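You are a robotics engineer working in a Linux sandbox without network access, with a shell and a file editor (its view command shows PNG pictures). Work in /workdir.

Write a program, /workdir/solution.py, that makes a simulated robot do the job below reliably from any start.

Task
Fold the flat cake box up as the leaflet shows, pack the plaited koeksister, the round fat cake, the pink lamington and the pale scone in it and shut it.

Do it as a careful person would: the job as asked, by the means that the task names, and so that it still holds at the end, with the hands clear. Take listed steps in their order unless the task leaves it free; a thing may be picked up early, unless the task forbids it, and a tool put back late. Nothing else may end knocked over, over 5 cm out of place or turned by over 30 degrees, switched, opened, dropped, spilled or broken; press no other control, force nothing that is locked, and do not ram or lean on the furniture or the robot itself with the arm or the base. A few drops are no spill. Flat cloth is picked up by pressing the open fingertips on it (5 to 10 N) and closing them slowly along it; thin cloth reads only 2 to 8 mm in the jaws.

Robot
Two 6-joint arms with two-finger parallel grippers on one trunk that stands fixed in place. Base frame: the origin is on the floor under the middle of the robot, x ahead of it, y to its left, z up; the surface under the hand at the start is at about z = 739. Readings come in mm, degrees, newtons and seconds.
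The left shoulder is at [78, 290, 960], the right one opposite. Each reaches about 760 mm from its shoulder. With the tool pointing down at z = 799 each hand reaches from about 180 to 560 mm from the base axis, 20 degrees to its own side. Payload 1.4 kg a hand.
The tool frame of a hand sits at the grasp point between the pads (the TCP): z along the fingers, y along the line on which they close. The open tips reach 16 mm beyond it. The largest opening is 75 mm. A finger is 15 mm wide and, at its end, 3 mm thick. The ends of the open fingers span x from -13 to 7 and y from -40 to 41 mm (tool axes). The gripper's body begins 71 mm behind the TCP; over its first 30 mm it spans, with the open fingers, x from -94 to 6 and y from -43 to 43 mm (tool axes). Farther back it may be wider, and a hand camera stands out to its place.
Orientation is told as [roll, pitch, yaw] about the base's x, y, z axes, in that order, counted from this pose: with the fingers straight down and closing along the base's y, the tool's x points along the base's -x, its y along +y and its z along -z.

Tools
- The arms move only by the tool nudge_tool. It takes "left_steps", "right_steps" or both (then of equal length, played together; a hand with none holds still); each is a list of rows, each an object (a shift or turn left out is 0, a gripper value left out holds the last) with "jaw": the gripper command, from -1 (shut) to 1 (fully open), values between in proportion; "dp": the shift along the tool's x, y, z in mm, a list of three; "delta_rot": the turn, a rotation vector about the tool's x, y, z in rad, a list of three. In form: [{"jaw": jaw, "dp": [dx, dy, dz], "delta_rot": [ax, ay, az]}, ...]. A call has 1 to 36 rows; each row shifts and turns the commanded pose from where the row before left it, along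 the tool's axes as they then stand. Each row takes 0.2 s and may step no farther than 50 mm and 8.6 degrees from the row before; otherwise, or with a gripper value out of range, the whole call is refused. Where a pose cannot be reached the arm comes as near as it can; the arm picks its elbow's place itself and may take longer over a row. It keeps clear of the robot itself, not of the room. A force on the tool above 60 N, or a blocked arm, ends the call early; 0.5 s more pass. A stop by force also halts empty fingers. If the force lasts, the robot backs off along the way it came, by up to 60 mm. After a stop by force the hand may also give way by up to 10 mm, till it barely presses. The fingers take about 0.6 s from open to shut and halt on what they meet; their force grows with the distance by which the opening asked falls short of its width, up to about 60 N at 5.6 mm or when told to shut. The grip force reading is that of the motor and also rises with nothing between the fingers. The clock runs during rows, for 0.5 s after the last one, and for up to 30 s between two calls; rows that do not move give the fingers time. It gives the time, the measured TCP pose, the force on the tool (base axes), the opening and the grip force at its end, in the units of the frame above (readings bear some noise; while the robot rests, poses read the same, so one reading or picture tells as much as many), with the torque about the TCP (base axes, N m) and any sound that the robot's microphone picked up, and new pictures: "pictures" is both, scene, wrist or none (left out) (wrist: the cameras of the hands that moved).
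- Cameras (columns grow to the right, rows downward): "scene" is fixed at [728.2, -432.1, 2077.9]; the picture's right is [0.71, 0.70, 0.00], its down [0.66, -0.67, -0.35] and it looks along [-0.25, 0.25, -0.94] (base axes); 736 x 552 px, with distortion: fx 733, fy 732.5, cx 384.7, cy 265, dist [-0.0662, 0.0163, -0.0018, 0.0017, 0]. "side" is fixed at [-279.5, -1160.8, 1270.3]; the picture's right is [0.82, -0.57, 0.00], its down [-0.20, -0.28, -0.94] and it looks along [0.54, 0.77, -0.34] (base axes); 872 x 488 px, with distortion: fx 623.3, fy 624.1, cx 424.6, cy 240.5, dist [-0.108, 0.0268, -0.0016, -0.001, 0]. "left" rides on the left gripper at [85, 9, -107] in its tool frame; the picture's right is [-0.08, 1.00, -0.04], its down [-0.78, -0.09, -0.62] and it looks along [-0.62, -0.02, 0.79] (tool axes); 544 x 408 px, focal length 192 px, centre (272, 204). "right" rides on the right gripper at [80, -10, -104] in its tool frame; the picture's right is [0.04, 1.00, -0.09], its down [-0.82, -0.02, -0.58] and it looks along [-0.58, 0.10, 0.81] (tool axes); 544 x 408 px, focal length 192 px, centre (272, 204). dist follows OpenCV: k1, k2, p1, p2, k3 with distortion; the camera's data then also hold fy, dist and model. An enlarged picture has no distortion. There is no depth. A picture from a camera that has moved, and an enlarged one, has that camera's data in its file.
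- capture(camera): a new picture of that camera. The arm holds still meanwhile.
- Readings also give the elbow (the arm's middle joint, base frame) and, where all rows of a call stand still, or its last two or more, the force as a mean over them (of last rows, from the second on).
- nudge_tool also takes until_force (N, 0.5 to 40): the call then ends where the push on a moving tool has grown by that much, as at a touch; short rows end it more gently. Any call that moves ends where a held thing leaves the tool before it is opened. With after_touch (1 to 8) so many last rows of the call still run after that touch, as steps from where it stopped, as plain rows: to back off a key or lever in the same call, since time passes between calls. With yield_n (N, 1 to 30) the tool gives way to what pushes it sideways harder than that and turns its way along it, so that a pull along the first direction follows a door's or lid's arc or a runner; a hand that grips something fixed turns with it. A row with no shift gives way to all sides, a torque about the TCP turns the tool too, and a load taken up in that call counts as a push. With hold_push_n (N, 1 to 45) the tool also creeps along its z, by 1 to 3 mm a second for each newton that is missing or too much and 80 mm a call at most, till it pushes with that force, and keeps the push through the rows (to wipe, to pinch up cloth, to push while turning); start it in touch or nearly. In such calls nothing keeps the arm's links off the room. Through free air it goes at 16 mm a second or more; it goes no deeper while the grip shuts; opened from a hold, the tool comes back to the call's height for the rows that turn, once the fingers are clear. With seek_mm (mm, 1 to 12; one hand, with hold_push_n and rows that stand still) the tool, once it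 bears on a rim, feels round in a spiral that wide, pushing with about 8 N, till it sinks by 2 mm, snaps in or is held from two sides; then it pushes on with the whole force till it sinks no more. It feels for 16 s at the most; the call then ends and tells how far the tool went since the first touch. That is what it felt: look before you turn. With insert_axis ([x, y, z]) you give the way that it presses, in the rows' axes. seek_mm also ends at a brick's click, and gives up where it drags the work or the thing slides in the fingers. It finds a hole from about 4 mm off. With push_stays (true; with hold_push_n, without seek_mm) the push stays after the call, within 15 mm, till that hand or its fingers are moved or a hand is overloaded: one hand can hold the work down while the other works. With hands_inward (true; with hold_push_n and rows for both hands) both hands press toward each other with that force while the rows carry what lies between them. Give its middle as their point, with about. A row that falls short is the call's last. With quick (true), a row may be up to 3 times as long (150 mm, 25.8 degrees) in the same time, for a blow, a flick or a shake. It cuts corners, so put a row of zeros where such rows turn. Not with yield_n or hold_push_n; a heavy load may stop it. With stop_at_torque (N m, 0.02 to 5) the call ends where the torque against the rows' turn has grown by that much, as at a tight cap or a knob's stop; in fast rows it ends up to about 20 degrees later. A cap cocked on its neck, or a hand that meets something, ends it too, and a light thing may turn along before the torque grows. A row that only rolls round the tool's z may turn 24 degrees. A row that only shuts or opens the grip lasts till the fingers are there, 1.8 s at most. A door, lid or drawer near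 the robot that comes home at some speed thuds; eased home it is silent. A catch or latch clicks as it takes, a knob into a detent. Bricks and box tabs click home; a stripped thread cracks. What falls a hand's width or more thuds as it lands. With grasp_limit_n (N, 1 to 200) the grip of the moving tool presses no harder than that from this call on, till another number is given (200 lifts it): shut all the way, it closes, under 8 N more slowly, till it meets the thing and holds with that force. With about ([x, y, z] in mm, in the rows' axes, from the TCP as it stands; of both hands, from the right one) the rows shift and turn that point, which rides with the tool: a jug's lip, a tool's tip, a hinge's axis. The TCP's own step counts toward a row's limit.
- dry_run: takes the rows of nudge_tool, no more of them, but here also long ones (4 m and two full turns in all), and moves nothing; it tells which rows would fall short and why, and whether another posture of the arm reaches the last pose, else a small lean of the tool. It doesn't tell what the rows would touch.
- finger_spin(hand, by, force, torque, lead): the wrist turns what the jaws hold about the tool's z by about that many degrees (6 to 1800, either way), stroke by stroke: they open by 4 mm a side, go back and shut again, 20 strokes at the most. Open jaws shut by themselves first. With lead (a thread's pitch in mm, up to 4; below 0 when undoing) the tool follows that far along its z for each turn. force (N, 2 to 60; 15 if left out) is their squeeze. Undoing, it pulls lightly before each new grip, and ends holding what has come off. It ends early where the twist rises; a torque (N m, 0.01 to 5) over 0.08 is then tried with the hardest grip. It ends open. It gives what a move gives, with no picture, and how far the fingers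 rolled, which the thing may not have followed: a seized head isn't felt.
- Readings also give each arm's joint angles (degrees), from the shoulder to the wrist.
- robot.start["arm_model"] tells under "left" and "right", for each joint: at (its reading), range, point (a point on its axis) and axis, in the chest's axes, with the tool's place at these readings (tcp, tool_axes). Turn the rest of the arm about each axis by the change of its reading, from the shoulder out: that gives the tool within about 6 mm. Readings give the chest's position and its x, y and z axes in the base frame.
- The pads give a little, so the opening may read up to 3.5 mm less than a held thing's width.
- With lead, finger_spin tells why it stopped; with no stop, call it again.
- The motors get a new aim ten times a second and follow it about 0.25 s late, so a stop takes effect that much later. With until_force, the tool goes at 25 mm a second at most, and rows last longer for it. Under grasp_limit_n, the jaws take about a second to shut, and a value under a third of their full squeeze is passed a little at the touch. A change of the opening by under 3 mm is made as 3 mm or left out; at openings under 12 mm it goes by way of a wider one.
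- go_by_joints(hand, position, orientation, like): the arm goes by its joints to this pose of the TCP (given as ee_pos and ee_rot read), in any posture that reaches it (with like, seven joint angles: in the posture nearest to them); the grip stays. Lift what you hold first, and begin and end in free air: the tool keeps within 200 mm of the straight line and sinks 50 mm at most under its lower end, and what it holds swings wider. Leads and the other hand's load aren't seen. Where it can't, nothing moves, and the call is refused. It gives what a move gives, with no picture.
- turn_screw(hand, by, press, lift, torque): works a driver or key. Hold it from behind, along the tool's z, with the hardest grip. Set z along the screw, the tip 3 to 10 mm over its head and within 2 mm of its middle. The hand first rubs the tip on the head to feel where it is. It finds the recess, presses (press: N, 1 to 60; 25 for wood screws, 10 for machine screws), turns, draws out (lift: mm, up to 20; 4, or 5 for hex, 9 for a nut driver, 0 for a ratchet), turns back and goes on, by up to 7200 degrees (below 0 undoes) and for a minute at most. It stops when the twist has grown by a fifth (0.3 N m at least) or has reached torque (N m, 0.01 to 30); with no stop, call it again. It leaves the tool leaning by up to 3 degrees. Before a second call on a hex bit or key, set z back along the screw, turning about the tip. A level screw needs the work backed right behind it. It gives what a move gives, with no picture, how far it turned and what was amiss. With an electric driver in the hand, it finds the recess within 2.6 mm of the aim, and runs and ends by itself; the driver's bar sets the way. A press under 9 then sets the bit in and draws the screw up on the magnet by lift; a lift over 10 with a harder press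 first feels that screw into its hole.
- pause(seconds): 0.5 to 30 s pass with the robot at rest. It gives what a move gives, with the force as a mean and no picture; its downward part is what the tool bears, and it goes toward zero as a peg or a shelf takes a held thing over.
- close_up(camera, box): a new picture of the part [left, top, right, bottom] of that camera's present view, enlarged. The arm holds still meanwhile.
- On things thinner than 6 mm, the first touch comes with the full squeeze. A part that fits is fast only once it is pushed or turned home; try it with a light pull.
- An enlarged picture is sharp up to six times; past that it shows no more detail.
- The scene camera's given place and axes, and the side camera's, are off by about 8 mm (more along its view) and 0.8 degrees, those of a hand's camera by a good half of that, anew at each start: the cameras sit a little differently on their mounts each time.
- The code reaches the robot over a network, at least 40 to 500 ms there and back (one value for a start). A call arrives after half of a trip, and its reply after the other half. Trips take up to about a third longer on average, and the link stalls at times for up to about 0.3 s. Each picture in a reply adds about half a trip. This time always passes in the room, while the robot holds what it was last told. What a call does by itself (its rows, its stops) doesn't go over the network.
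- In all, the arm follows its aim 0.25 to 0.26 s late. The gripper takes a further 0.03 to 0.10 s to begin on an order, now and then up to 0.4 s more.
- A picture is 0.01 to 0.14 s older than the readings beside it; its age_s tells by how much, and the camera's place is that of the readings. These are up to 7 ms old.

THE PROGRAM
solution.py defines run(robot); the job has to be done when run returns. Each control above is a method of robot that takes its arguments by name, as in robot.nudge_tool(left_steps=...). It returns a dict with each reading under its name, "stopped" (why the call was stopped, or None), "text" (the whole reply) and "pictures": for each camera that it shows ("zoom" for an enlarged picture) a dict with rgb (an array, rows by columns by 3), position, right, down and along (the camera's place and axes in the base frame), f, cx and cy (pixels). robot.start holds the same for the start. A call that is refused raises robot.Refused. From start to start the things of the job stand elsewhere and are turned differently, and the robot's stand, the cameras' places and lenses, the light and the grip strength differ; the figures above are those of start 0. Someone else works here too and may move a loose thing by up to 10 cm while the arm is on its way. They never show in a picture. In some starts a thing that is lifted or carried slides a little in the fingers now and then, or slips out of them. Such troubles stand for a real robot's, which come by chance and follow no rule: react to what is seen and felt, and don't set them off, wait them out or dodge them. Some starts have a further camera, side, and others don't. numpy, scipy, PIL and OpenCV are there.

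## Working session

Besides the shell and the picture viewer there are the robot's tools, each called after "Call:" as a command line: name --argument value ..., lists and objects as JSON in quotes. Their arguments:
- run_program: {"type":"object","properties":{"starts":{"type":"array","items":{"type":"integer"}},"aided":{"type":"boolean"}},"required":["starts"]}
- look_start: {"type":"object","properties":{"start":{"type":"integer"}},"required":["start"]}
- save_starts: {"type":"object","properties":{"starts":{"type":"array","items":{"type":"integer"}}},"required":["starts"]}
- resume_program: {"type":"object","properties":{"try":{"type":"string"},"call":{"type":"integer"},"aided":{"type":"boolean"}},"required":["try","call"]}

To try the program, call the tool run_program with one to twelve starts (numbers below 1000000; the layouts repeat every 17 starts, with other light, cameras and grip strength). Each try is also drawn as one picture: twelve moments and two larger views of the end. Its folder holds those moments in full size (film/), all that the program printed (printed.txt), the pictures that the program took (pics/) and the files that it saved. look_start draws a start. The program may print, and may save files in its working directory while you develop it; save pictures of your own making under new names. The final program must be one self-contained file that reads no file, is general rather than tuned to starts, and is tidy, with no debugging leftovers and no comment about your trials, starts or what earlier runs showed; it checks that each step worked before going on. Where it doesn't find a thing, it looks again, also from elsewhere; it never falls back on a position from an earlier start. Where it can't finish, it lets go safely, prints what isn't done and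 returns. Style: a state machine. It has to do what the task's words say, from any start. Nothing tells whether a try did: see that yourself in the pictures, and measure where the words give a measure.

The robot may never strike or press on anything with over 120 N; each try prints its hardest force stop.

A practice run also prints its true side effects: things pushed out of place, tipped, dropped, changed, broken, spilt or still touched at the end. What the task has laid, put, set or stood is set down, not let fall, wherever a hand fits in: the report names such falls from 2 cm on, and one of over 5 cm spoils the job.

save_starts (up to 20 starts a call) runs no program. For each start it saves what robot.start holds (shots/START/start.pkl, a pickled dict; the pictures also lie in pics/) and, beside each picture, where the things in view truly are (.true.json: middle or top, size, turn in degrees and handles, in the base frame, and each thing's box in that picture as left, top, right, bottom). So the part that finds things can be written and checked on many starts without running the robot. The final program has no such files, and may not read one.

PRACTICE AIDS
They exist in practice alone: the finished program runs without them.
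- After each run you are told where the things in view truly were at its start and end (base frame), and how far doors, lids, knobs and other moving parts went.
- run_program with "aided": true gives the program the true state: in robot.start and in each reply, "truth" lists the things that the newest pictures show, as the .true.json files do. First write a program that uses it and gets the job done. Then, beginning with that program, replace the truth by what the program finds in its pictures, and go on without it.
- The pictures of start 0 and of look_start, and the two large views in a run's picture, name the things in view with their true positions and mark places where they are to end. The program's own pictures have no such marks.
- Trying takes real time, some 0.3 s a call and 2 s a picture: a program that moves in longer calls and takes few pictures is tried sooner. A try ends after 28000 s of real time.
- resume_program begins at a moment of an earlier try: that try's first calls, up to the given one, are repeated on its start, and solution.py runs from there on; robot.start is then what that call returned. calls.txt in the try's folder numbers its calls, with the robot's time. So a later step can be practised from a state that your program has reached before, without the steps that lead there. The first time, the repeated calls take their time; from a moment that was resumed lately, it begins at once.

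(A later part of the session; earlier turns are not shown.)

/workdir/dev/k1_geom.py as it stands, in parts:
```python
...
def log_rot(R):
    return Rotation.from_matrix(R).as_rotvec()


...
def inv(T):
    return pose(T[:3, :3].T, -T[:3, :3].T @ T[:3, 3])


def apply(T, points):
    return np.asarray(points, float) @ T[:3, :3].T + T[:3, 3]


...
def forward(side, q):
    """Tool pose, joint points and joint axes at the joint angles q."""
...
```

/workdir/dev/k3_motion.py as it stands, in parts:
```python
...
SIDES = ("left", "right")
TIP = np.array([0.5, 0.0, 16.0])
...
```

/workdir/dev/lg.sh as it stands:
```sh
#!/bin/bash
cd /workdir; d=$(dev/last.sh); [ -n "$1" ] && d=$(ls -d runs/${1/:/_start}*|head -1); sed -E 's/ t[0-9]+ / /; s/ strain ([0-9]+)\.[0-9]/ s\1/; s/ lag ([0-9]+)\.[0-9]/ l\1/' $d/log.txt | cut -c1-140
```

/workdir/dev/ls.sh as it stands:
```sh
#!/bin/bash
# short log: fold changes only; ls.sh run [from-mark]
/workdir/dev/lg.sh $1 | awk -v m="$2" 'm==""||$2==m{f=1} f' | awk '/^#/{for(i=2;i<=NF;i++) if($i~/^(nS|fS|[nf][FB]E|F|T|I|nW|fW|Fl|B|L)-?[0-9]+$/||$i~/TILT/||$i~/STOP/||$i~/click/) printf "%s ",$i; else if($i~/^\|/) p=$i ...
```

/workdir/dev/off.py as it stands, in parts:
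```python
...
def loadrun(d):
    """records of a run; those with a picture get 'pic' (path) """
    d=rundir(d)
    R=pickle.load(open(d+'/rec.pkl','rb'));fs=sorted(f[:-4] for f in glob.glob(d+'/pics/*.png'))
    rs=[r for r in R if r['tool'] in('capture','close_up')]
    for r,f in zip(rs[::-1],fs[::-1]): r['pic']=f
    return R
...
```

```bash
cd /workdir && for s in 1 2 3 5 12; do echo "=== $s"; awk '/^ridge/{f=1; print p3; print p2;} /^see|^TROUBLE/{if(f)print; f=0} {p3=p2;p2=p1;p1=$0} f' runs/060_start$s/log.txt | grep -v "w0 g[0-9]* *\(|[^ ]* y-\?[0-9]* \)\?strain" | sed 's/ w0 g[0-9]*//; s/ t[0-9]* / /; s/strain.*//' | cut -c1-110; done
```

```text
=== 1
#367 l[-40 79 30] F[-3 4 0] w9 g26 |394,-132 y-2 TILT1 T53 I124 nS88
#368 l[-41 79 28] F[3 -4 -1] w9 g26 |395,-134 y-2 T56 I123 
ridge 16.3 [45. 77. 52.] [-5.7 -8.  -2. ]
#370 l[-41 76 31] F[0 1 -1] w14 g3 |395,-130 y-2 T44
#371 l[-40 80 30] F[0 0 1] w8 g46 |394,-132 y-2 TILT1 T55 STOP:stopped in row 5 (left hand): the held thing le
#372 (l w8 g46) r[31 -150 75] F[1 0 -1] w75
#373 l[-41 79 29] F[-1 0 0] w8 g46 |395,-133 y-2 TILT1 T56 B-1
#374 (l w8 g46) r[51 76 79] F[-9 -5 -1]
#378 (l w8 g46) r[53 76 54] F[-11 -3 2] |393,-133 y-2 TILT1 
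#379 (l w8 g46) r[52 77 55] F[1 0 11] T57
#380 (l w8 g46) r[51 77 55] F[-2 0 19]
#381 (l w8 g46) r[49 76 55] F[0 1 26] I121
#382 (l w8 g46) r[47 76 50] F[0 0 30]
#383 (l w8 g45) r[47 77 51] F[1 1 34] !right hand out of reach, approached as far as the arm can: row 2 (row 2
TROUBLE the right arm stopped: out of reach
=== 2
#385 l[-38 77 26] F[2 -2 0] w10 g25 |408,-135 y-2 F91 T46 I127
#386 l[-39 77 26] F[-4 8 1] w9 g27 |408,-134 y-2 TILT1 T52 I125 
ridge 20.3 [45. 77. 52.] [-5.8 -7.9 -2. ]
#388 l[-37 76 27] F[0 1 0] w16 g2 |407,-132 y-2 T41 I124
#389 l[-38 78 27] F[-1 1 0] w11 g9 |407,-134 y-2 T48
#390 (l w11 g8) r[52 73 82] F[1 1 1] T50
#395 (l w10 g6) r[52 75 55] F[2 0 12] |407,-134 y-2 T52 I123
#396 (l w10 g4) r[52 75 54] F[-3 -2 19] T54 I122
#397 r[47 77 59] F[-1 0 1] F90 T81 I99 STOP:stopped in row 5 (left hand): the held thing left the tool; !heard
#398 l[-38 79 28] F[2 -2 -2] w10 g2 |407,-135 y-2
#399 r[50 74 51] F[-4 -2 26] T85 I95
#400 l[-38 78 27] F[1 -2 0] w16 F90 T93 I88
#401 r[56 75 73] F[-3 -2 -2] F90 T92
#402 l[-38 92 85] F[4 -4 0] w50
#403 r[-176 -99 177] F[0 2 2] w75
#404 l[-166 273 191] F[1 -2 -1] w75
see q0.50 3s
=== 3
#382 l[-39 77 28] F[-5 7 2] w11 g27 |412,-128 y-4 TILT1 T44 I128
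#383 l[-39 77 27] F[3 0 2] w10 g27 |412,-129 y-4 T48 I126 
ridge 19.6 [45. 77. 52.] [-5.9 -7.8 -2. ]
#385 l[-38 75 27] F[0 -1 0] w16 g2 |411,-127 y-4 T40
#386 l[-39 77 28] F[-1 1 0] w11 g8 |411,-130 y-4 T50 STOP:stopped in row 5 (left hand): the held thing left th
#387 (l w11 g8) r[31 -159 72] F[0 0 -1] w75
#388 l[-37 78 29] F[4 -5 0] w11 g8
#389 (l w11 g8) r[52 75 84] F[4 2 1] fS90
#394 (l w11 g6) r[52 76 56] F[-2 -1 11] T52 I123
#395 (l w10 g5) r[48 78 63] F[1 0 1] T54 I122 STOP:stopped in row 6 (left hand): the held thing left the tool;
#396 l[-38 77 28] F[4 -5 -2] w10 g5
#397 r[52 74 53] F[-3 -1 20] T80 I100 !heard: click, click
#398 l[-37 77 28] F[0 -2 -1] w16
#399 r[55 74 72] F[-2 0 -1] F90
#400 l[-39 90 83] F[4 -4 -1] w50
#401 r[-108 -68 187] F[1 2 1] w75
#402 l[-146 335 194] F[0 -1 1] w75
see q0.52 5s ERR:nFE=84(90)
=== 5
#360 l[-43 74 34] F[-1 3 1] w13 g24 |393,-226 y-5 TILT1 T40 I126
#361 l[-42 76 34] F[5 -11 -2] w10 g28 |392,-228 y-5 TILT1 T49 I124 nS88 
ridge 18.5 [45. 77. 52.] [-6.  -7.8 -2. ]
#363 l[-42 75 36] F[-1 2 0] w16 g3 |391,-226 y-5 T42 I119 fFE90
#364 l[-42 76 35] F[1 0 0] w11 g8 |391,-228 y-5 T48 I123 STOP:stopped in row 4 (left hand): the held thing lef
#365 (l w11 g8) r[33 -140 80] F[1 0 -1] w75
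#366 l[-43 76 36] F[1 1 -1] w11 g9 |391,-229 y-5
#367 (l w11 g9) r[49 77 82] F[0 0 0] fS88
#372 (l w11 g7) r[49 77 56] F[0 0 13] T49
#373 (l w10 g4) r[49 77 56] F[-2 -1 20] T54 I120
#374 (l w10 g3) r[44 79 62] F[3 1 0] T61 I115 STOP:stopped in row 4 (left hand): the held thing left the tool;
#375 l[-42 77 37] F[1 -2 -2] w10 g3 |391,-230 y-5 T60
#376 (l w10 g4) r[41 78 62] F[1 0 1] T62 I114 STOP:stopped in row 7 (left hand): the held thing left the tool;
#377 l[-43 76 37] F[7 -11 -1] w10 g4 T61
#378 (l w10 g3) r[41 78 62] F[3 1 1] T63 I113 STOP:stopped in row 7 (left hand): the held thing left the tool;
#379 l[-43 76 37] F[4 -6 -2] w10 g3
#380 (l w10 g4) r[40 77 61] F[4 1 1] STOP:stopped in row 7 (left hand): the held thing left the tool;
#381 l[-43 76 37] F[1 -3 -1] w10 g3
#382 (l w10 g3) r[38 78 62] F[3 1 1] T64 I112 STOP:stopped in row 7 (left hand): the held thing left the tool;
#383 l[-42 76 37] F[0 1 -1] w10 g3
#384 (l w10 g3) r[35 78 62] F[3 1 1] |392,-231 y-5 STOP:stopped in row 7 (left hand): the held thing left the 
#385 l[-43 76 39] F[3 -5 -1] w10 g3 |391,-230 y-5
#386 (l w10 g2) r[35 77 62] F[1 1 1] |392,-230 y-5 T65 I111 STOP:stopped in row 7 (left hand): the held thing 
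#387 l[-43 76 37] F[0 2 -1] w10 g3
#388 (l w10 g3) r[34 77 62] F[3 0 1] STOP:stopped in row 7 (left hand): the held thing left the tool;
#389 l[-43 76 37] F[-1 3 -2] w10 g3
#390 (l w10 g3) r[33 78 62] F[3 1 0] STOP:stopped in row 7 (left hand): the held thing left the tool;
#391 l[-43 76 38] F[3 -5 -1] w10 g4
#392 (l w10 g3) r[33 78 62] F[2 1 1] |392,-231 y-5 STOP:stopped in row 7 (left hand): the held thing left the 
#393 l[-43 78 38] F[-4 10 1] w10 g3
#394 (l w10 g3) r[32 78 62] F[3 1 1] STOP:stopped in row 7 (left hand): the held thing left the tool;
#395 l[-43 77 40] F[4 -7 -1] w10 g3
#396 (l w10 g3) r[31 79 62] F[2 2 1] STOP:stopped in row 7 (left hand): the held thing left the tool;
#397 l[-42 77 41] F[5 -10 1] w10 g4 T64
#398 (l w10 g2) r[31 79 62] F[3 0 0] T66 I110 STOP:stopped in row 7 (left hand): the held thing left the tool;
#399 l[-41 78 39] F[-3 4 0] w10 g2 |392,-231 y-4 T65
#400 (l w10 g3) r[32 78 63] F[3 1 0] T66 STOP:stopped in row 7 (left hand): the held thing left the tool;
#401 l[-42 78 40] F[0 -1 0] w10 g4
#402 (l w10 g3) r[34 78 62] F[3 1 2] STOP:stopped in row 7 (left hand): the held thing left the tool;
#403 l[-42 77 40] F[-2 3 1] w10 g3
#404 (l w10 g3) r[34 79 63] F[3 2 1] |392,-232 y-4 STOP:stopped in row 7 (left hand): the held thing left the 
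#405 l[-42 78 41] F[2 -2 2] w10 g4
#406 (l w10 g3) r[32 80 63] F[4 0 0] STOP:stopped in row 7 (left hand): the held thing left the tool;
#407 l[-44 76 40] F[-4 9 1] w10 g4 |392,-232 y-5
#408 (l w10 g3) r[31 80 63] F[3 1 2] STOP:stopped in row 7 (left hand): the held thing left the tool;
#409 l[-43 77 41] F[4 -7 2] w10 g3
#410 (l w10 g3) r[30 81 64] F[3 2 0] STOP:stopped in row 7 (left hand): the held thing left the tool;
#411 l[-43 77 41] F[-3 8 2] w10 g3 |393,-232 y-4
#412 (l w10 g3) r[31 82 62] F[4 1 -1] |393,-233 y-4 I108 STOP:stopped in row 7 (left hand): the held thing lef
#413 l[-42 78 42] F[0 -1 1] w10 g4
#414 (l w10 g3) r[33 82 63] F[3 2 0] F90 STOP:stopped in row 7 (left hand): the held thing left the tool;
#415 l[-43 78 41] F[-2 5 2] w10 g4
#416 (l w10 g3) r[32 83 64] F[3 1 1] STOP:stopped in row 6 (left hand): the held thing left the tool;
#417 l[-42 78 41] F[-6 13 2] w10 g3
#418 (l w10 g4) r[30 84 64] F[4 0 2] STOP:stopped in row 7 (left hand): the held thing left the tool;
#419 l[-43 77 42] F[3 -5 0] w10 g3
#420 (l w10 g3) r[32 85 64] F[2 1 0] |393,-234 y-4 STOP:stopped in row 7 (left hand): the held thing left the 
#421 l[-42 78 42] F[1 -2 2] w10 g3
#422 (l w10 g4) r[31 86 64] F[4 1 0] STOP:stopped in row 7 (left hand): the held thing left the tool;
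#423 l[-42 77 43] F[3 -6 1] w10 g4
#424 (l w10 g4) r[30 86 65] F[4 2 0] I107 STOP:stopped in row 7 (left hand): the held thing left the tool;
#425 l[-43 77 43] F[0 1 1] w10 g3 |393,-234 y-5
#426 (l w10 g3) r[28 87 64] F[2 2 1] |394,-234 y-5 STOP:stopped in row 7 (left hand): the held thing left the 
#427 l[-44 77 43] F[-4 7 2] w10 g4
#428 (l w10 g3) r[27 88 64] F[3 2 0] |394,-235 y-5 STOP:stopped in row 7 (left hand): the held thing left the 
#429 l[-44 77 44] F[2 -5 5] w10 g3
#430 (l w10 g4) r[26 88 64] F[3 2 1] STOP:stopped in row 8 (left hand): the held thing left the tool;
#431 l[-43 78 44] F[3 -5 2] w10 g4
#432 (l w10 g4) r[25 89 64] F[4 2 0] |394,-236 y-5 STOP:stopped in row 8 (left hand): the held thing left the 
#433 l[-44 76 44] F[-1 2 2] w10 g3 |394,-235 y-5
#434 (l w10 g3) r[23 88 63] F[4 2 2] |395,-236 y-5 STOP:stopped in row 9 (left hand): the held thing left the 
#435 l[-44 77 45] F[1 -1 3] w10 g4
#436 (l w10 g4) r[22 89 63] F[4 1 0] |395,-237 y-5 I106 STOP:stopped in row 9 (left hand): the held thing left
#437 l[-44 77 44] F[-3 6 1] w10 g3
#438 (l w10 g4) r[21 90 64] F[3 0 1] |396,-238 y-5 STOP:stopped in row 8 (left hand): the held thing left the 
#439 l[-44 77 45] F[3 -4 3] w10 g4 |395,-237 y-5 T65
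#440 (l w10 g4) r[19 89 64] F[4 2 1] |396,-238 y-5 fBE88 STOP:stopped in row 8 (left hand): the held thing lef
#441 l[-45 77 45] F[1 -3 4] w10 g4 |396,-237 y-5
#442 (l w10 g4) r[18 90 63] F[3 0 0] |396,-238 y-5 I105 STOP:stopped in row 8 (left hand): the held thing left
#443 l[-43 79 45] F[0 1 3] w10 g4
#444 (l w10 g3) r[26 85 56] F[-2 1 28] T71 I101
#445 (l w10 g2) r[22 84 51] F[0 2 31] T72
#446 (l w10 g3) r[22 85 52] F[-1 3 36]
#447 l[-45 79 42] F[-1 2 1] w16 I100
#448 r[50 79 75] F[2 1 -1] |395,-236 y-5 F88 T57 I98
#449 l[-47 92 81] F[5 -9 -1] w50 |394,-232 y-5 F52 T41 I77 nS89 nFE88 fFE87
#450 r[-155 -92 185] F[1 0 1] w75
#451 l[-186 359 192] F[4 -2 2] w75
see q0.51 3s
#472 l[-42 77 24] F[-2 4 1] w9 g27 |391,-229 y-5 TILT1 B1 L-0
#473 l[-41 78 23] F[-7 11 0] w9 g27 |390,-231 y-5 TILT1 
ridge 15.3 [45. 77. 52.] [-6.  -8.  -0.8]
#475 l[-42 74 24] F[0 3 1] w16 g2 |390,-229 y-5 T58 I110
#476 l[-42 77 24] F[0 0 1] w9 g5 |390,-232 y-5 T61 I118
#477 (l w9 g6) r[55 72 75] F[-9 -4 0] fS89
#482 (l w9 g6) r[48 76 55] F[4 2 16] T66 I114
#483 (l w9 g8) r[48 76 55] F[-3 0 21] T75 I106
#484 (l w9 g8) r[47 76 55] F[-1 0 27] T80 I100 !heard: click, click
#485 l[-43 78 22] F[0 0 0] w15 T90 I90
#486 r[53 77 74] F[-1 -1 -2] |390,-233 y-5 T89
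#487 l[-43 92 79] F[7 -8 -2] w50
#488 r[-151 -91 183] F[-1 -1 -1] w75
#489 l[-183 361 194] F[0 -2 1] w75
see q0.50 6s ERR:nFE=84(90)
=== 12
#308 l[-43 73 32] F[-1 1 0] w13 g26 |423,-130 y-1 TILT1 T36 I130 nS89
#309 l[-42 75 31] F[-2 3 1] w13 g27 |424,-132 y0 T38 
ridge 16.7 [45. 77. 52.] [-5.4 -8.2 -2. ]
#311 l[-40 73 35] F[-1 2 0] w20 g3 |424,-133 y0 F89 T26 I125
#312 l[-42 75 34] F[0 1 0] w15 g10 |425,-135 y0 F90 T29 I131
#313 (l w14 g10) r[48 76 81] F[10 3 0]
#318 (l w14 g9) r[49 77 57] F[-3 -1 11]
#319 (l w14 g8) r[49 78 57] F[-1 -2 20] T31
#320 (l w14 g7) r[44 79 66] F[0 0 0] T33 I130 STOP:stopped in row 7 (left hand): the held thing left the tool;
#321 l[-41 75 35] F[5 -7 -2] w14 g7
#322 (l w14 g6) r[48 78 56] F[-5 -2 28] T34 fS90
#323 (l w14 g5) r[46 77 54] F[-3 -2 29] T35 I129 !right hand out of reach, approached as far as the arm can: r
TROUBLE the right arm stopped: out of reach
#352 l[-41 76 29] F[-2 4 0] w9 g28 |439,-152 y1 TILT1 T70 B1
#353 l[-40 76 28] F[0 0 2] w9 g28 
ridge 17.9 [45. 77. 52.] [-5.4 -8.2 -2. ]
#355 l[-41 74 30] F[1 1 1] w17 g2 |438,-149 y1 T62 I103
#356 l[-42 76 30] F[0 1 1] w10 g2 |438,-151 y1 I114
#357 r[49 73 73] F[13 6 -1]
#361 r[51 77 54] F[4 0 3] T63 
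#362 r[51 76 54] F[2 0 14] T70 I108
#363 r[51 77 54] F[-1 -1 20]
#364 r[50 77 54] F[-2 -1 27]
#365 r[48 76 49] F[-3 -1 30]
#366 r[48 76 50] F[-4 -1 31] !right hand out of reach, approached as far as the arm can: row 1 (row 1: the arm
TROUBLE the right arm stopped: out of reach
```

```bash
cd /workdir && dev/ls.sh 060:9 learn_left | cut -c1-260; echo; grep -B12 -A8 "STOP:stopped in row 4 (right" runs/060_start9/log.txt | cut -c1-150
```

```text
 == learn_left 61
[14.0] fS22 fS20 |324,-162 y-5 == fold_sides1 71
[14.0] fS70 fS65 fS34 |316,-162 y-4 == fold_sides2 81
[14.0] fS42 fS68 fS86 fS135 fFE-2 fBE-2 fS77 |316,-161 y-4 == fold_sides3 93
place [ 418.5 -253.7  739.6] 0.0
[14.0] fS84 fS77 |414,-234 y-1 == fold_sides4 103
[14.0] fS96 fS128 fS150 fFE-31 fBE-31 fS154 fFE-48 fBE-49 fS90 fFE-24 fBE-24 |413,-234 y-1 == fold_sides5 114
[14.0] nS20 |413,-233 y-1 == fold_sides6 124
[14.0] nS69 nS65 fS90 nS35 |422,-234 y-2 == fold_sides7 134
[14.0] fS114 fS142 fS156 fFE-61 fBE-61 fS162 fFE-78 fBE-78 fS97 fFE-43 fBE-44 |422,-235 y-2 == fold_sides8 145
[14.0] nS37 nS58 nS78 nS88 nS136 nFE-3 nBE-3 nS138 nFE-4 nBE-4 nS78 nFE-1 nBE-1 |418,-234 y-2 == fold_sides9 158
[14.0] nS99 nS133 nS150 nFE-30 nBE-30 nS155 nFE-51 nBE-51 nS91 nFE-24 nBE-24  == fold_sides10 169
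 == fold_sides 169
fS90 fBE-15 fBE37 fBE97 fBE158 fBE93  == fold_ears1 186
nS89 nBE-15 F-1 nBE36 nBE96 I1 nBE157 nBE93 |418,-234 y-2 == fold_ears2 203
I0 nS88 nFE-15 F0 nFE36 nFE97 nFE157 nFE94 nFE93 |418,-234 y-2 == fold_ears3 220
fFE-34 fS88 fFE-5 fFE43 fFE100 fS90 fFE155 fFE93 fFE90 TILT7 T-2 I-2 fFE92 TILT6 F3 T0 I-0 B-6 L2 <q0.40 11s ERR:F=14(3) ERR:fFE=100(91) ERR:nFE=98(93)> fBE92 B4 <q0.40 9s ERR:B=-3(4) ERR:nFE=98(93) ERR:nBE=87(92)> |359,-104 y-14 == fold_ears4 242
 == fold_ears 242
[1.9] TILT5 F6 T5 I5 fS92 TILT5 fFE84 TILT5 F4 T8 I9 TILT1 F1 T6 I10 STOP:stopped TROUBLE the right arm stopped: stopped in row 4 (right hand): the force on the tool passed its limit at 60 N (the readings are from after th
|390,-116 y-9 == fold_front1 247
TILT1 TILT1 T2 I6 B1 L0 fW1 [3.4] T6 I9 T9 I12 nBE92 I13 T7 I56 nS92 nFE96 T0 I29 nFE93 |392,-128 y-8 == fold_front2 269
TROUBLE the right hand can't get at the inner
 == fold_front3 269
TROUBLE the right hand can't get at the inner
 == fold_front4 274
TROUBLE the right hand can't get at the inner
 == fold_front5 279
 == end 279

#234 t571 l[-171 214 188] F[3 0 0] w75 |359,-104 y-14 TILT6 F3 T0 I-0 B-6 L2
see q0.40 11s ERR:F=14(3) ERR:fFE=100(91) ERR:nFE=98(93)
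#238 t584 r[-12 -203 267] F[1 -1 -1] w75 fBE92
#239 t586 l[-236 245 189] F[1 -1 0] w75 B4
see q0.40 9s ERR:B=-3(4) ERR:nFE=98(93) ERR:nBE=87(92)
== fold_ears4 242 cpu 85.3
== fold_ears 242 cpu 85.3
stance front 1.9 [ 0.  81.5  0. ] [-9.8  0.  -2.1]
#243 t598 r[6 122 58] F[-1 -3 2] w75
#244 t601 r[4 123 13] F[-1 -4 24] w75 |376,-80 y-14 TILT5 F6 T5 I5 fS92
#245 t603 r[4 134 14] F[-1 -3 21] w51 |375,-80 y-15 TILT5 fFE84
#246 t604 r[5 141 12] F[0 4 17] w33 g2 |378,-89 y-15 TILT5 F4 T8 I9
#247 t606 r[9 141 10] F[-1 0 1] w1 |390,-116 y-9 TILT1 F1 T6 I10 STOP:stopped in row 4 (right hand): the force on the tool passed
TROUBLE the right arm stopped: stopped in row 4 (right hand): the force on the tool passed its limit at 60 N (the readings are from after the stop); t
== fold_front1 247 cpu 85.4
#248 t607 l[-242 277 197] F[1 -1 0] w75 |391,-117 y-8 TILT1
#249 t610 r[-4 131 67] F[-3 -2 -3] w16 |392,-121 y-7 TILT1 T2 I6
#250 t611 r[-4 130 66] F[1 -2 0] w16
#251 t614 r[-71 -187 275] F[0 0 -2] w75 B1 L0 fW1
see q0.51 6s
#255 t622 r[-77 -291 201] F[5 0 2] w75
```

View /workdir/runs/060_start9/film.png

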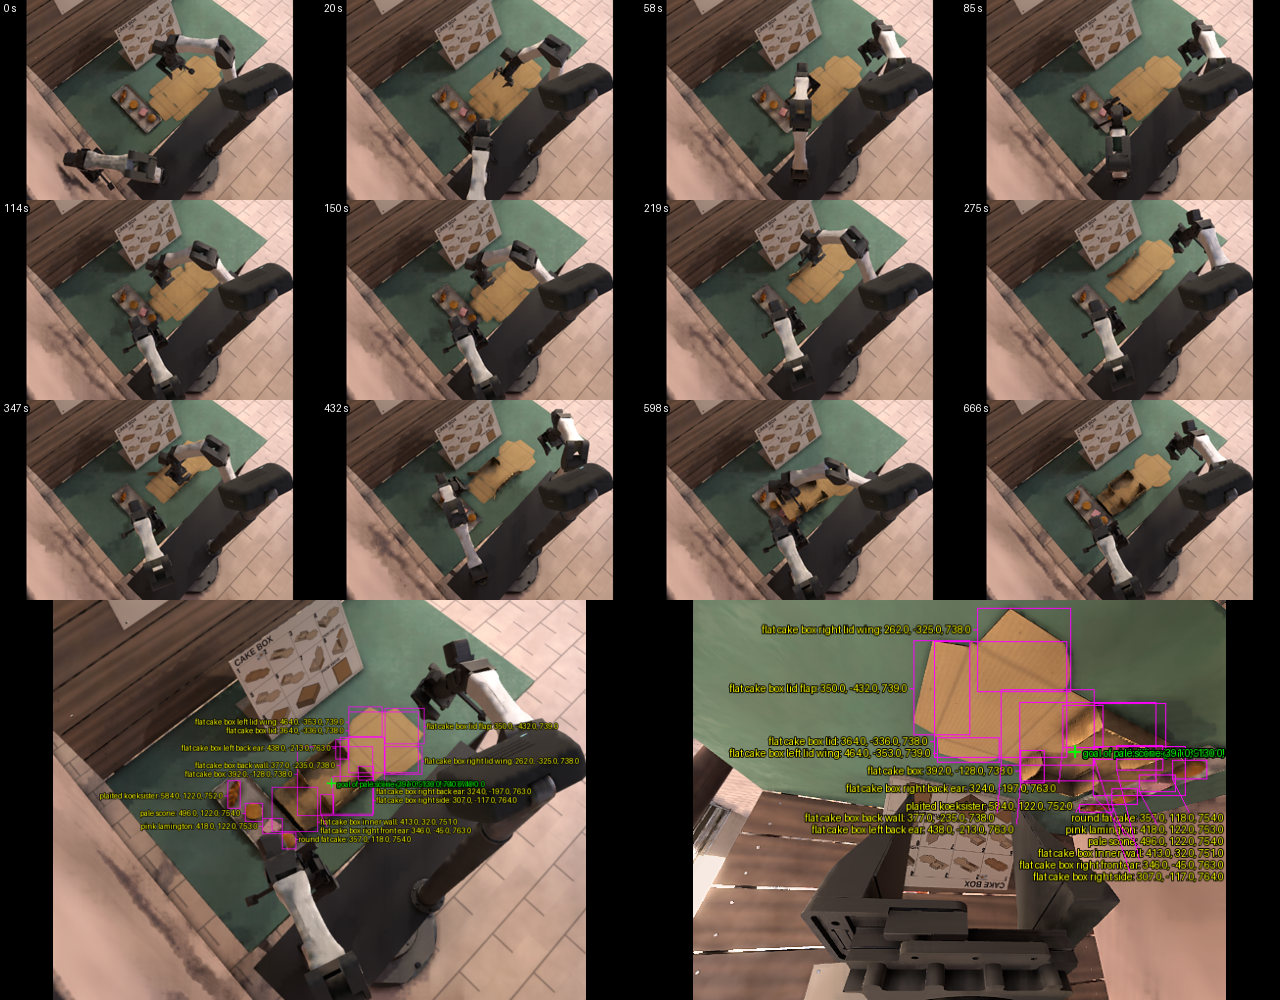

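```bash
cd /workdir && grep -A17 "== fold_ears3" runs/060_start9/log.txt | cut -c1-150; python3 - <<'E'
exec(open('/workdir/dev/off.py').read())
R=loadrun('060:9')
for r in R[228:235]:
    b=r['truth']['flat cake box'];print(r['n'],b['n'],b['centre'],[ (r['arms'][s]['q'].round().astype(int),apply(r['arms'][s]['pose'],TIP).round()) for s in SIDES])
E
```

```text
== fold_ears3 220 cpu 64.6
pin 17.2
#221 t528 l[61 231 55] F[-15 2 2] w0 g39
#222 t531 l[54 171 7] F[-6 2 16] w0 g39 |417,-234 y-2
#223 t535 r[116 110 69] F[-12 -4 0] w50
#224 t536 r[92 119 34] F[8 3 -1] w50 fFE-34
#225 t539 r[91 120 35] F[-1 -1 0] w2 g55 fS88 fFE-5
#226 t542 r[60 110 34] F[-2 0 2] w2 g55 fFE43
#227 t546 r[49 74 35] F[-10 -4 1] w2 g54 fFE100
#228 t549 r[71 47 35] F[6 4 0] w2 g55 |418,-235 y-2 fS90 fFE155
#229 t556
#230 t560 r[48 78 35] F[6 1 2] w2 g54 fFE93
#231 t561 r[49 79 70] F[7 2 0] w36 fFE90
#232 t565 l[58 174 22] F[6 -3 -1] w0 g39 |422,-177 y-2 TILT7 T-2 I-2 fFE92
#233 t568 r[-137 -230 249] F[6 -2 4] w75
#234 t571 l[-171 214 188] F[3 0 0] w75 |359,-104 y-14 TILT6 F3 T0 I-0 B-6 L2
see q0.40 11s ERR:F=14(3) ERR:fFE=100(91) ERR:nFE=98(93)
#238 t584 r[-12 -203 267] F[1 -1 -1] w75 fBE92
229 229 [418.0, -235.0, 739.0] [(array([-26,  73,  58,  23,  50, -16]), array([478., -83., 747.])), (array([ 18,  56,  67,  59,  -2, -47]), array([ 492., -209.,  775.]))]
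230 230 [418.0, -235.0, 739.0] [(array([-26,  73,  58,  23,  50, -16]), array([478., -83., 747.])), (array([17, 57, 65, 60, -2, 15]), array([ 471., -176.,  775.]))]
231 231 [418.0, -235.0, 738.0] [(array([-26,  73,  58,  23,  50, -16]), array([478., -83., 747.])), (array([17, 54, 62, 65, -2, 15]), array([ 471., -176.,  810.]))]
232 232 [422.0, -177.0, 767.0] [(array([-20,  65,  61,  36,  52,  -6]), array([487., -22., 791.])), (array([17, 54, 62, 66, -2, 15]), array([ 471., -175.,  810.]))]
233 233 [422.0, -177.0, 767.0] [(array([-20,  65,  61,  36,  52,  -6]), array([487., -22., 791.])), (array([-25,  -2,  94,  83,  -1,  -2]), array([ 279., -420., 1017.]))]
234 234 [359.0, -104.0, 749.0] [(array([-28, -11, 121,  64,  29,  82]), array([245., 127., 939.])), (array([-25,  -2,  94,  83,  -1,  -1]), array([ 279., -420., 1017.]))]
235 235 [359.0, -104.0, 749.0] [(array([-28, -11, 121,  64,  29,  82]), array([245., 127., 939.])), (array([-25,  -2,  94,  83,  -1,  -1]), array([ 279., -420., 1017.]))]
```

```bash
cd /workdir && dev/ls.sh 060:5 fold_front | cut -c1-150 | head -12; grep -A11 "== fold_wings8 " runs/060_start5/log.txt | cut -c1-150; grep -A11 "== fold_wings9 " runs/060_start5/log.txt | cut -c1-150; for s in 1 2 5 12 3; do echo $s $(grep "^== [a-z_]*[0-9]" runs/060_start$s/log.txt | awk '{print $2}' | sed 's/[0-9]*$//' | uniq -c); done
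```

```text
 == fold_front 492
[14.0] fW2 fW48 fW24 <q0.50 2s ERR:nFE=84(90) ERR:fFE=83(90)> |404,-235 y-5 == fold_wings1 503
[14.0] fW26 fW84 fW46 <q0.50 2s ERR:nFE=84(90) ERR:fFE=83(90)> |419,-236 y-5 == fold_wings2 514
place [ 397.1 -230.7  741.4] -4.0
[14.0] TILT2 TILT1 <q0.50 2s ERR:nFE=84(90)> |405,-228 y-3 == fold_wings3 523
[14.0] fW58 fW88 fW153 fW88 <q0.49 2s ERR:nFE=84(90) ERR:fFE=83(90)> |419,-230 y-2 == fold_wings4 534
place [ 397.1 -230.7  741.4] -4.0
[14.0] TILT2 TILT2 <q0.49 1s ERR:nFE=84(90)> |405,-228 y-3 == fold_wings5 543
[14.0] fW122 fW161 fW96 <q0.49 2s ERR:nFE=84(90) ERR:fFE=83(90)> |412,-229 y-2 == fold_wings6 554
[13.8] <q0.50 4s ERR:nFE=84(90)> |412,-228 y-2 == fold_wings7 565
[13.6] <q0.50 4s ERR:nFE=84(90)> |413,-227 y-1 == fold_wings8 576
[13.4] <q0.50 4s ERR:nFE=84(90)> |414,-226 y-1 == fold_wings9 587
== fold_wings8 576 cpu 165.1
stance near wing 13.4 [ -82.3 -222.6    0. ] [10. -0.  0.]
#577 t1508 r[-86 -229 16] F[-2 1 1] w67
#578 t1511 r[-89 -224 2] F[2 2 29] w66
#579 t1513 r[-102 -227 0] F[4 -1 31] w40 |413,-226 y-1
#580 t1514 r[-96 -227 1] F[-3 -4 31] w22 g13
#581 t1522 r[-89 -229 7] F[-7 -1 18] w0 g12 |413,-227 y-1
#582 t1526
#583 t1530 r[-114 -231 32] F[0 1 -1] w75 |414,-226 y-1
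#584 t1533 r[-183 -86 183] F[3 -3 2] w75
see q0.50 4s ERR:nFE=84(90)
== fold_wings9 587 cpu 169.9
== fold_wings9 587 cpu 169.9
stance near wing 13.2 [ -82.3 -222.6    0. ] [10. -0.  0.]
#588 t1543 r[-85 -231 17] F[-1 2 3] w66
#589 t1545 r[-87 -226 3] F[2 -1 29] w65
#590 t1548 r[-101 -228 -1] F[0 1 29] w40 |414,-225 y-1
#591 t1549 r[-97 -229 1] F[-4 -2 29] w24 g10
#592 t1557 r[-89 -231 6] F[-14 2 21] w0 g29 |414,-226 y-1
#593 t1561
#594 t1565 r[-112 -235 30] F[5 -2 -2] w75 |414,-224 y-1
#595 t1568 r[-183 -89 182] F[1 0 2] w75
see q0.50 5s ERR:nFE=84(90)
== fold_wings10 598 cpu 174.9
1 13 fold_sides 5 fold_ears 11 fold_front
2 14 fold_sides 4 fold_ears 10 fold_front 8 fold_wings 3 raise_back 7 pack
5 14 fold_sides 4 fold_ears 9 fold_front 16 fold_wings
12 9 fold_sides 4 fold_ears 10 fold_front
3 14 fold_sides 5 fold_ears 9 fold_front 8 fold_wings 3 raise_back 8 pack 4 put_tray_back
```

```bash
cd /workdir && python3 - <<'E'
exec(open('/workdir/dev/off.py').read())
np.set_printoptions(precision=1)
for s in (5,2,3):
    R=loadrun(f'060:{s}');seg=[]
    def out():
        if seg: print(s,seg[0][0],seg[-1][0],len(seg),'L',np.mean([x[1] for x in seg],0),'R',np.mean([x[2] for x in seg],0),np.std([x[2] for x in seg],0)[:3])
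        seg.clear()
    for r in R:
        if 'stopped in' in r['text']: out()
        if r['tool']=='close_up' and r['kw']['camera']=='scene':
            seg.append((r['n'],*[np.r_[d[:3,3],np.degrees(log_rot(d[:3,:3]))] for h in SIDES for a in [r['arms'][h]] for d in [inv(forward(h,a['aim'])[0])@forward(h,a['q'])[0]]]))
    out()
E
```

```text
5 6 340 29 L [ 0.1 -0.7 -0.8 -0.   0.1 -0.2] R [ 0.6 -0.4  2.5 -0.  -0.2  0.1] [1.3 1.  1.5]
5 452 665 18 L [ 1.8 -0.  -2.1 -0.4  0.3  0.1] R [ 0.4 -3.3 12.1 -0.3 -2.4 -0.8] [1.4 1.4 0.9]
2 6 365 30 L [ 0.7 -0.   0.8 -0.  -0.1 -0. ] R [ 0.4  0.3 -0.2 -0.1 -0.1  0.1] [1.2 1.2 1.3]
2 405 558 15 L [ 0.6  0.5  0.2 -0.  -0.1  0.1] R [ 1.9 -0.2  7.7  0.4 -0.4 -0.6] [1.3 0.9 1.3]
2 581 586 2 L [0.6 0.4 0.3 0.1 0.4 0.2] R [-0.1 -1.1 -1.9  0.1  0.3  0.2] [1.1 0.9 0.2]
2 611 676 7 L [ 0.9  0.4 -0.9  0.   0.1  0. ] R [ 0.3  0.2 -0.2 -0.   0.1  0.1] [1.4 1.5 1.6]
3 6 362 30 L [ 0.1 -0.2 -0.9 -0.1  0.  -0.2] R [-0.4 -0.5 -1.7 -0.1 -0.1 -0.2] [1.9 1.4 0.8]
3 403 529 13 L [ 0.3  0.   1.5  0.1 -0.1 -0. ] R [ 3.6 -0.2  6.2  0.4 -0.7 -0.6] [1.4 1.8 1.1]
3 551 556 2 L [ 1.3 -0.9 -0.7  0.1 -0.1  0.1] R [ 0.   0.7  0.7  0.2 -0.1 -0. ] [1.  1.  0.5]
3 575 580 2 L [-0.   0.1 -0.1 -0.  -0.1 -0. ] R [ 1.1 -0.1  0.2 -0.   0.1 -0.1] [1.  1.5 0.3]
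3 602 641 5 L [ 0.3  0.  -0.3  0.  -0.1  0. ] R [-0.5  0.4  0.9  0.1 -0.   0.1] [0.7 1.  1.2]
3 661 727 9 L [-0.7  0.1 -0.4  0.1 -0.1  0. ] R [-0.5 -1.3  0.2  0.4  0.1  0.2] [0.6 1.2 0.6]
```

```bash
cd /workdir && sed -n '/== raise_back /,$p' runs/060_start2/log.txt | sed 's/ t[0-9]* / /' | awk '/^#/ && $2~/^l/{printf "%s%s,%s,%s %s %s; ", $1,$2,$3,$4,$8,($9~/^g/?$9:""); next} /^#/{next} {print}' | cut -c1-900
```

```text
== raise_back 531 cpu 186.2
#533l[-183,275,264] w75 ; tray 7.1  r [589  72] 9.4  k [662  47] 8.8  r [475 129] 8.8  l [559 132] 7.0
plan round cake 15 9 54.1
#535l[151,192,57] w71 ; #537l[148,189,9] w71 ; #538l[148,190,8] w68 ; #539l[149,189,7] w65 ; #540l[149,189,7] w62 ; #541l[148,189,7] w59 ; #542l[149,189,5] w56 ; #543l[149,189,7] w53 ; #544l[148,189,7] w50 ; #545l[149,189,7] w46 g2; #546l[148,190,28] w46 g2; #547l[136,194,76] w46 g2; #548l[24,-26,79] w46 g2; #549l[34,-36,7] w46 g2; #550l[27,-27,77] w59 ; #552l[-183,275,189] w75 ; see q0.50 3s
== pack1 555 cpu 191.4
#557l[-183,274,262] w75 ; tray 7.1  k [662  47] 8.9  r [475 129] 8.7  r [ 466 -150] 8.5  l [559 132] 6.8
plan round cake 20 12 58.4
#559l[33,241,55] w71 ; #561l[31,246,8] w71 ; #562l[30,246,7] w68 ; #563l[30,247,7] w65 ; #564l[30,247,6] w62 ; #565l[29,247,6] w59 ; #566l[30,247,6] w55 ; #567l[30,247,6] w52 ; #568l[30,247,6] w49 g1; #570l[33,248,10] w49 g1; #571l[33,248,9] w46 g5; #573l[32,247,9] w46 g4; #574l[32,247,28] w46 g5; #575l[20,252,77] w46 g4; #576l[-44,-25,77] w46 g5; #577l[-37,-33,6] w46 g5; #578l[-45,-24,75] w59 ; #580l[-181,275,192] w75 ; see q0.49 3s
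== pack2 583 cpu 196.9
#585l[-182,273,263] w75 ; tray 7.2  k [662  47] 8.9  r [ 466 -150] 8.6  r [ 394 -145] 8.2  l [559 132] 6.8
plan lamington 19 10 50.8
#587l[120,252,64] w67 ; #589l[120,256,15] w67 ; #590l[119,256,14] w64 ; #591l[119,256,13] w61 ; #592l[119,256,13] w57 ; #593l[118,257,13] w54 ; #594l[118,257,13] w51 ; #595l[118,257,13] w48 ; #596l[118,257,13] w45 ; #597l[118,257,13] w42 ; #598l[119,255,15] w39 g1; #600l[120,255,18] w39 g1; #601l[119,256,17] w36 g5; #603l[119,256,17] w36 g6; #604l[117,257,34] w36 g6; #605l[106,259,85] w36 g6; #606l[38,34,82] w36 g6; #607l[48,25,17] w36 g6; #608l[38,34,83] w49 ; #610l[-182,274,190] w75 ; see q0.49 3s
== pack3 613 cpu 201.6
#615l[-182,274,262] w75 ; tray 7.2  k [662  47] 8.9  r [ 394 -145] 8.2  r [ 466 -150] 8.2  l [479 -91] 7.3
plan koeksister 0 0 0.0
plan koeksister 0 0 0.0
tray 28.9 [432.8 162.4 763.7] [  0.   0. -10.]
#617l[-9,276,46] w24 ; #618l[-13,275,2] w24 ; #619l[-9,274,2] w3 g18; #620l[-73,298,2] w3 g18; #621l[-72,299,2] w3 g18; #622l[-72,299,46] w24 ; == pack4 622 cpu 204.3
#623l[-142,346,268] w75 ; tray 7.0  k [597  74] 8.9  r [ 465 -150] 8.4  r [ 393 -145] 8.2  l [479 -91] 7.3
plan koeksister 7 11 45.2
#625l[164,194,67] w56 ; #627l[161,193,19] w56 ; #628l[160,194,17] w52 ; #629l[160,194,16] w49 ; #630l[160,194,16] w46 ; #631l[160,194,16] w43 ; #632l[160,193,16] w40 ; #633l[160,194,16] w37 ; #634l[160,194,16] w34 ; #635l[160,194,16] w31 ; #636l[161,193,18] w28 ; #637l[163,193,18] w24 ; #638l[163,193,18] w21 ; #639l[163,193,19] w18 ; TROUBLE the koeksister isn't in the fingers
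== pack5 639 cpu 205.5
#640l[148,189,83] w33 ; #641l[148,190,81] w33 ; #644l[-183,272,267] w75 ; see q0.50 3s
#649l[-146,346,268] w75 ; tray 7.0  k [607  69] 8.8  r [ 465 -150] 8.2  r [ 394 -145] 8.1  l [478 -91] 7.4
plan koeksister 7 11 45.2
#651l[175,190,65] w56 ; #653l[173,190,19] w56 ; #654l[173,190,19] w52 ; #655l[172,191,16] w49 ; #656l[172,191,16] w46 ; #657l[172,191,16] w43 ; #658l[172,191,16] w40 ; #659l[172,191,16] w37 ; #660l[172,191,16] w34 ; #661l[172,191,16] w31 ; #662l[172,191,18] w29 ; #663l[173,191,18] w25 ; #664l[173,190,19] w22 ; #665l[174,190,19] w19 ; TROUBLE the koeksister isn't in the fingers
== pack6 665 cpu 209.9
#666l[158,185,83] w34 ; #667l[158,186,82] w34 ; #670l[-183,275,267] w75 ; see q0.50 3s
#675l[-147,347,267] w75 ; tray 6.9  k [618  66] 8.8  r [ 465 -150] 8.3  r [ 394 -145] 8.2  l [478 -91] 7.4
plan koeksister 7 11 45.2
#677l[183,187,67] w56 ; #679l[182,186,20] w56 ; #680l[181,187,16] w52 ; #681l[181,186,17] w49 ; #682l[180,187,13] w46 ; #683l[181,186,16] w43 ; #684l[181,186,16] w40 ; #685l[181,186,16] w37 ; #686l[181,187,16] w34 ; #687l[181,187,16] w31 ; #688l[181,186,16] w27 g4; #690l[183,187,19] w26 ; #691l[182,188,18] w26 ; #692l[184,186,22] w21 ; #693l[184,186,25] w18 ; TROUBLE the koeksister isn't in the fingers
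== pack7 693 cpu 214.4
== end 693 cpu 214.4
```

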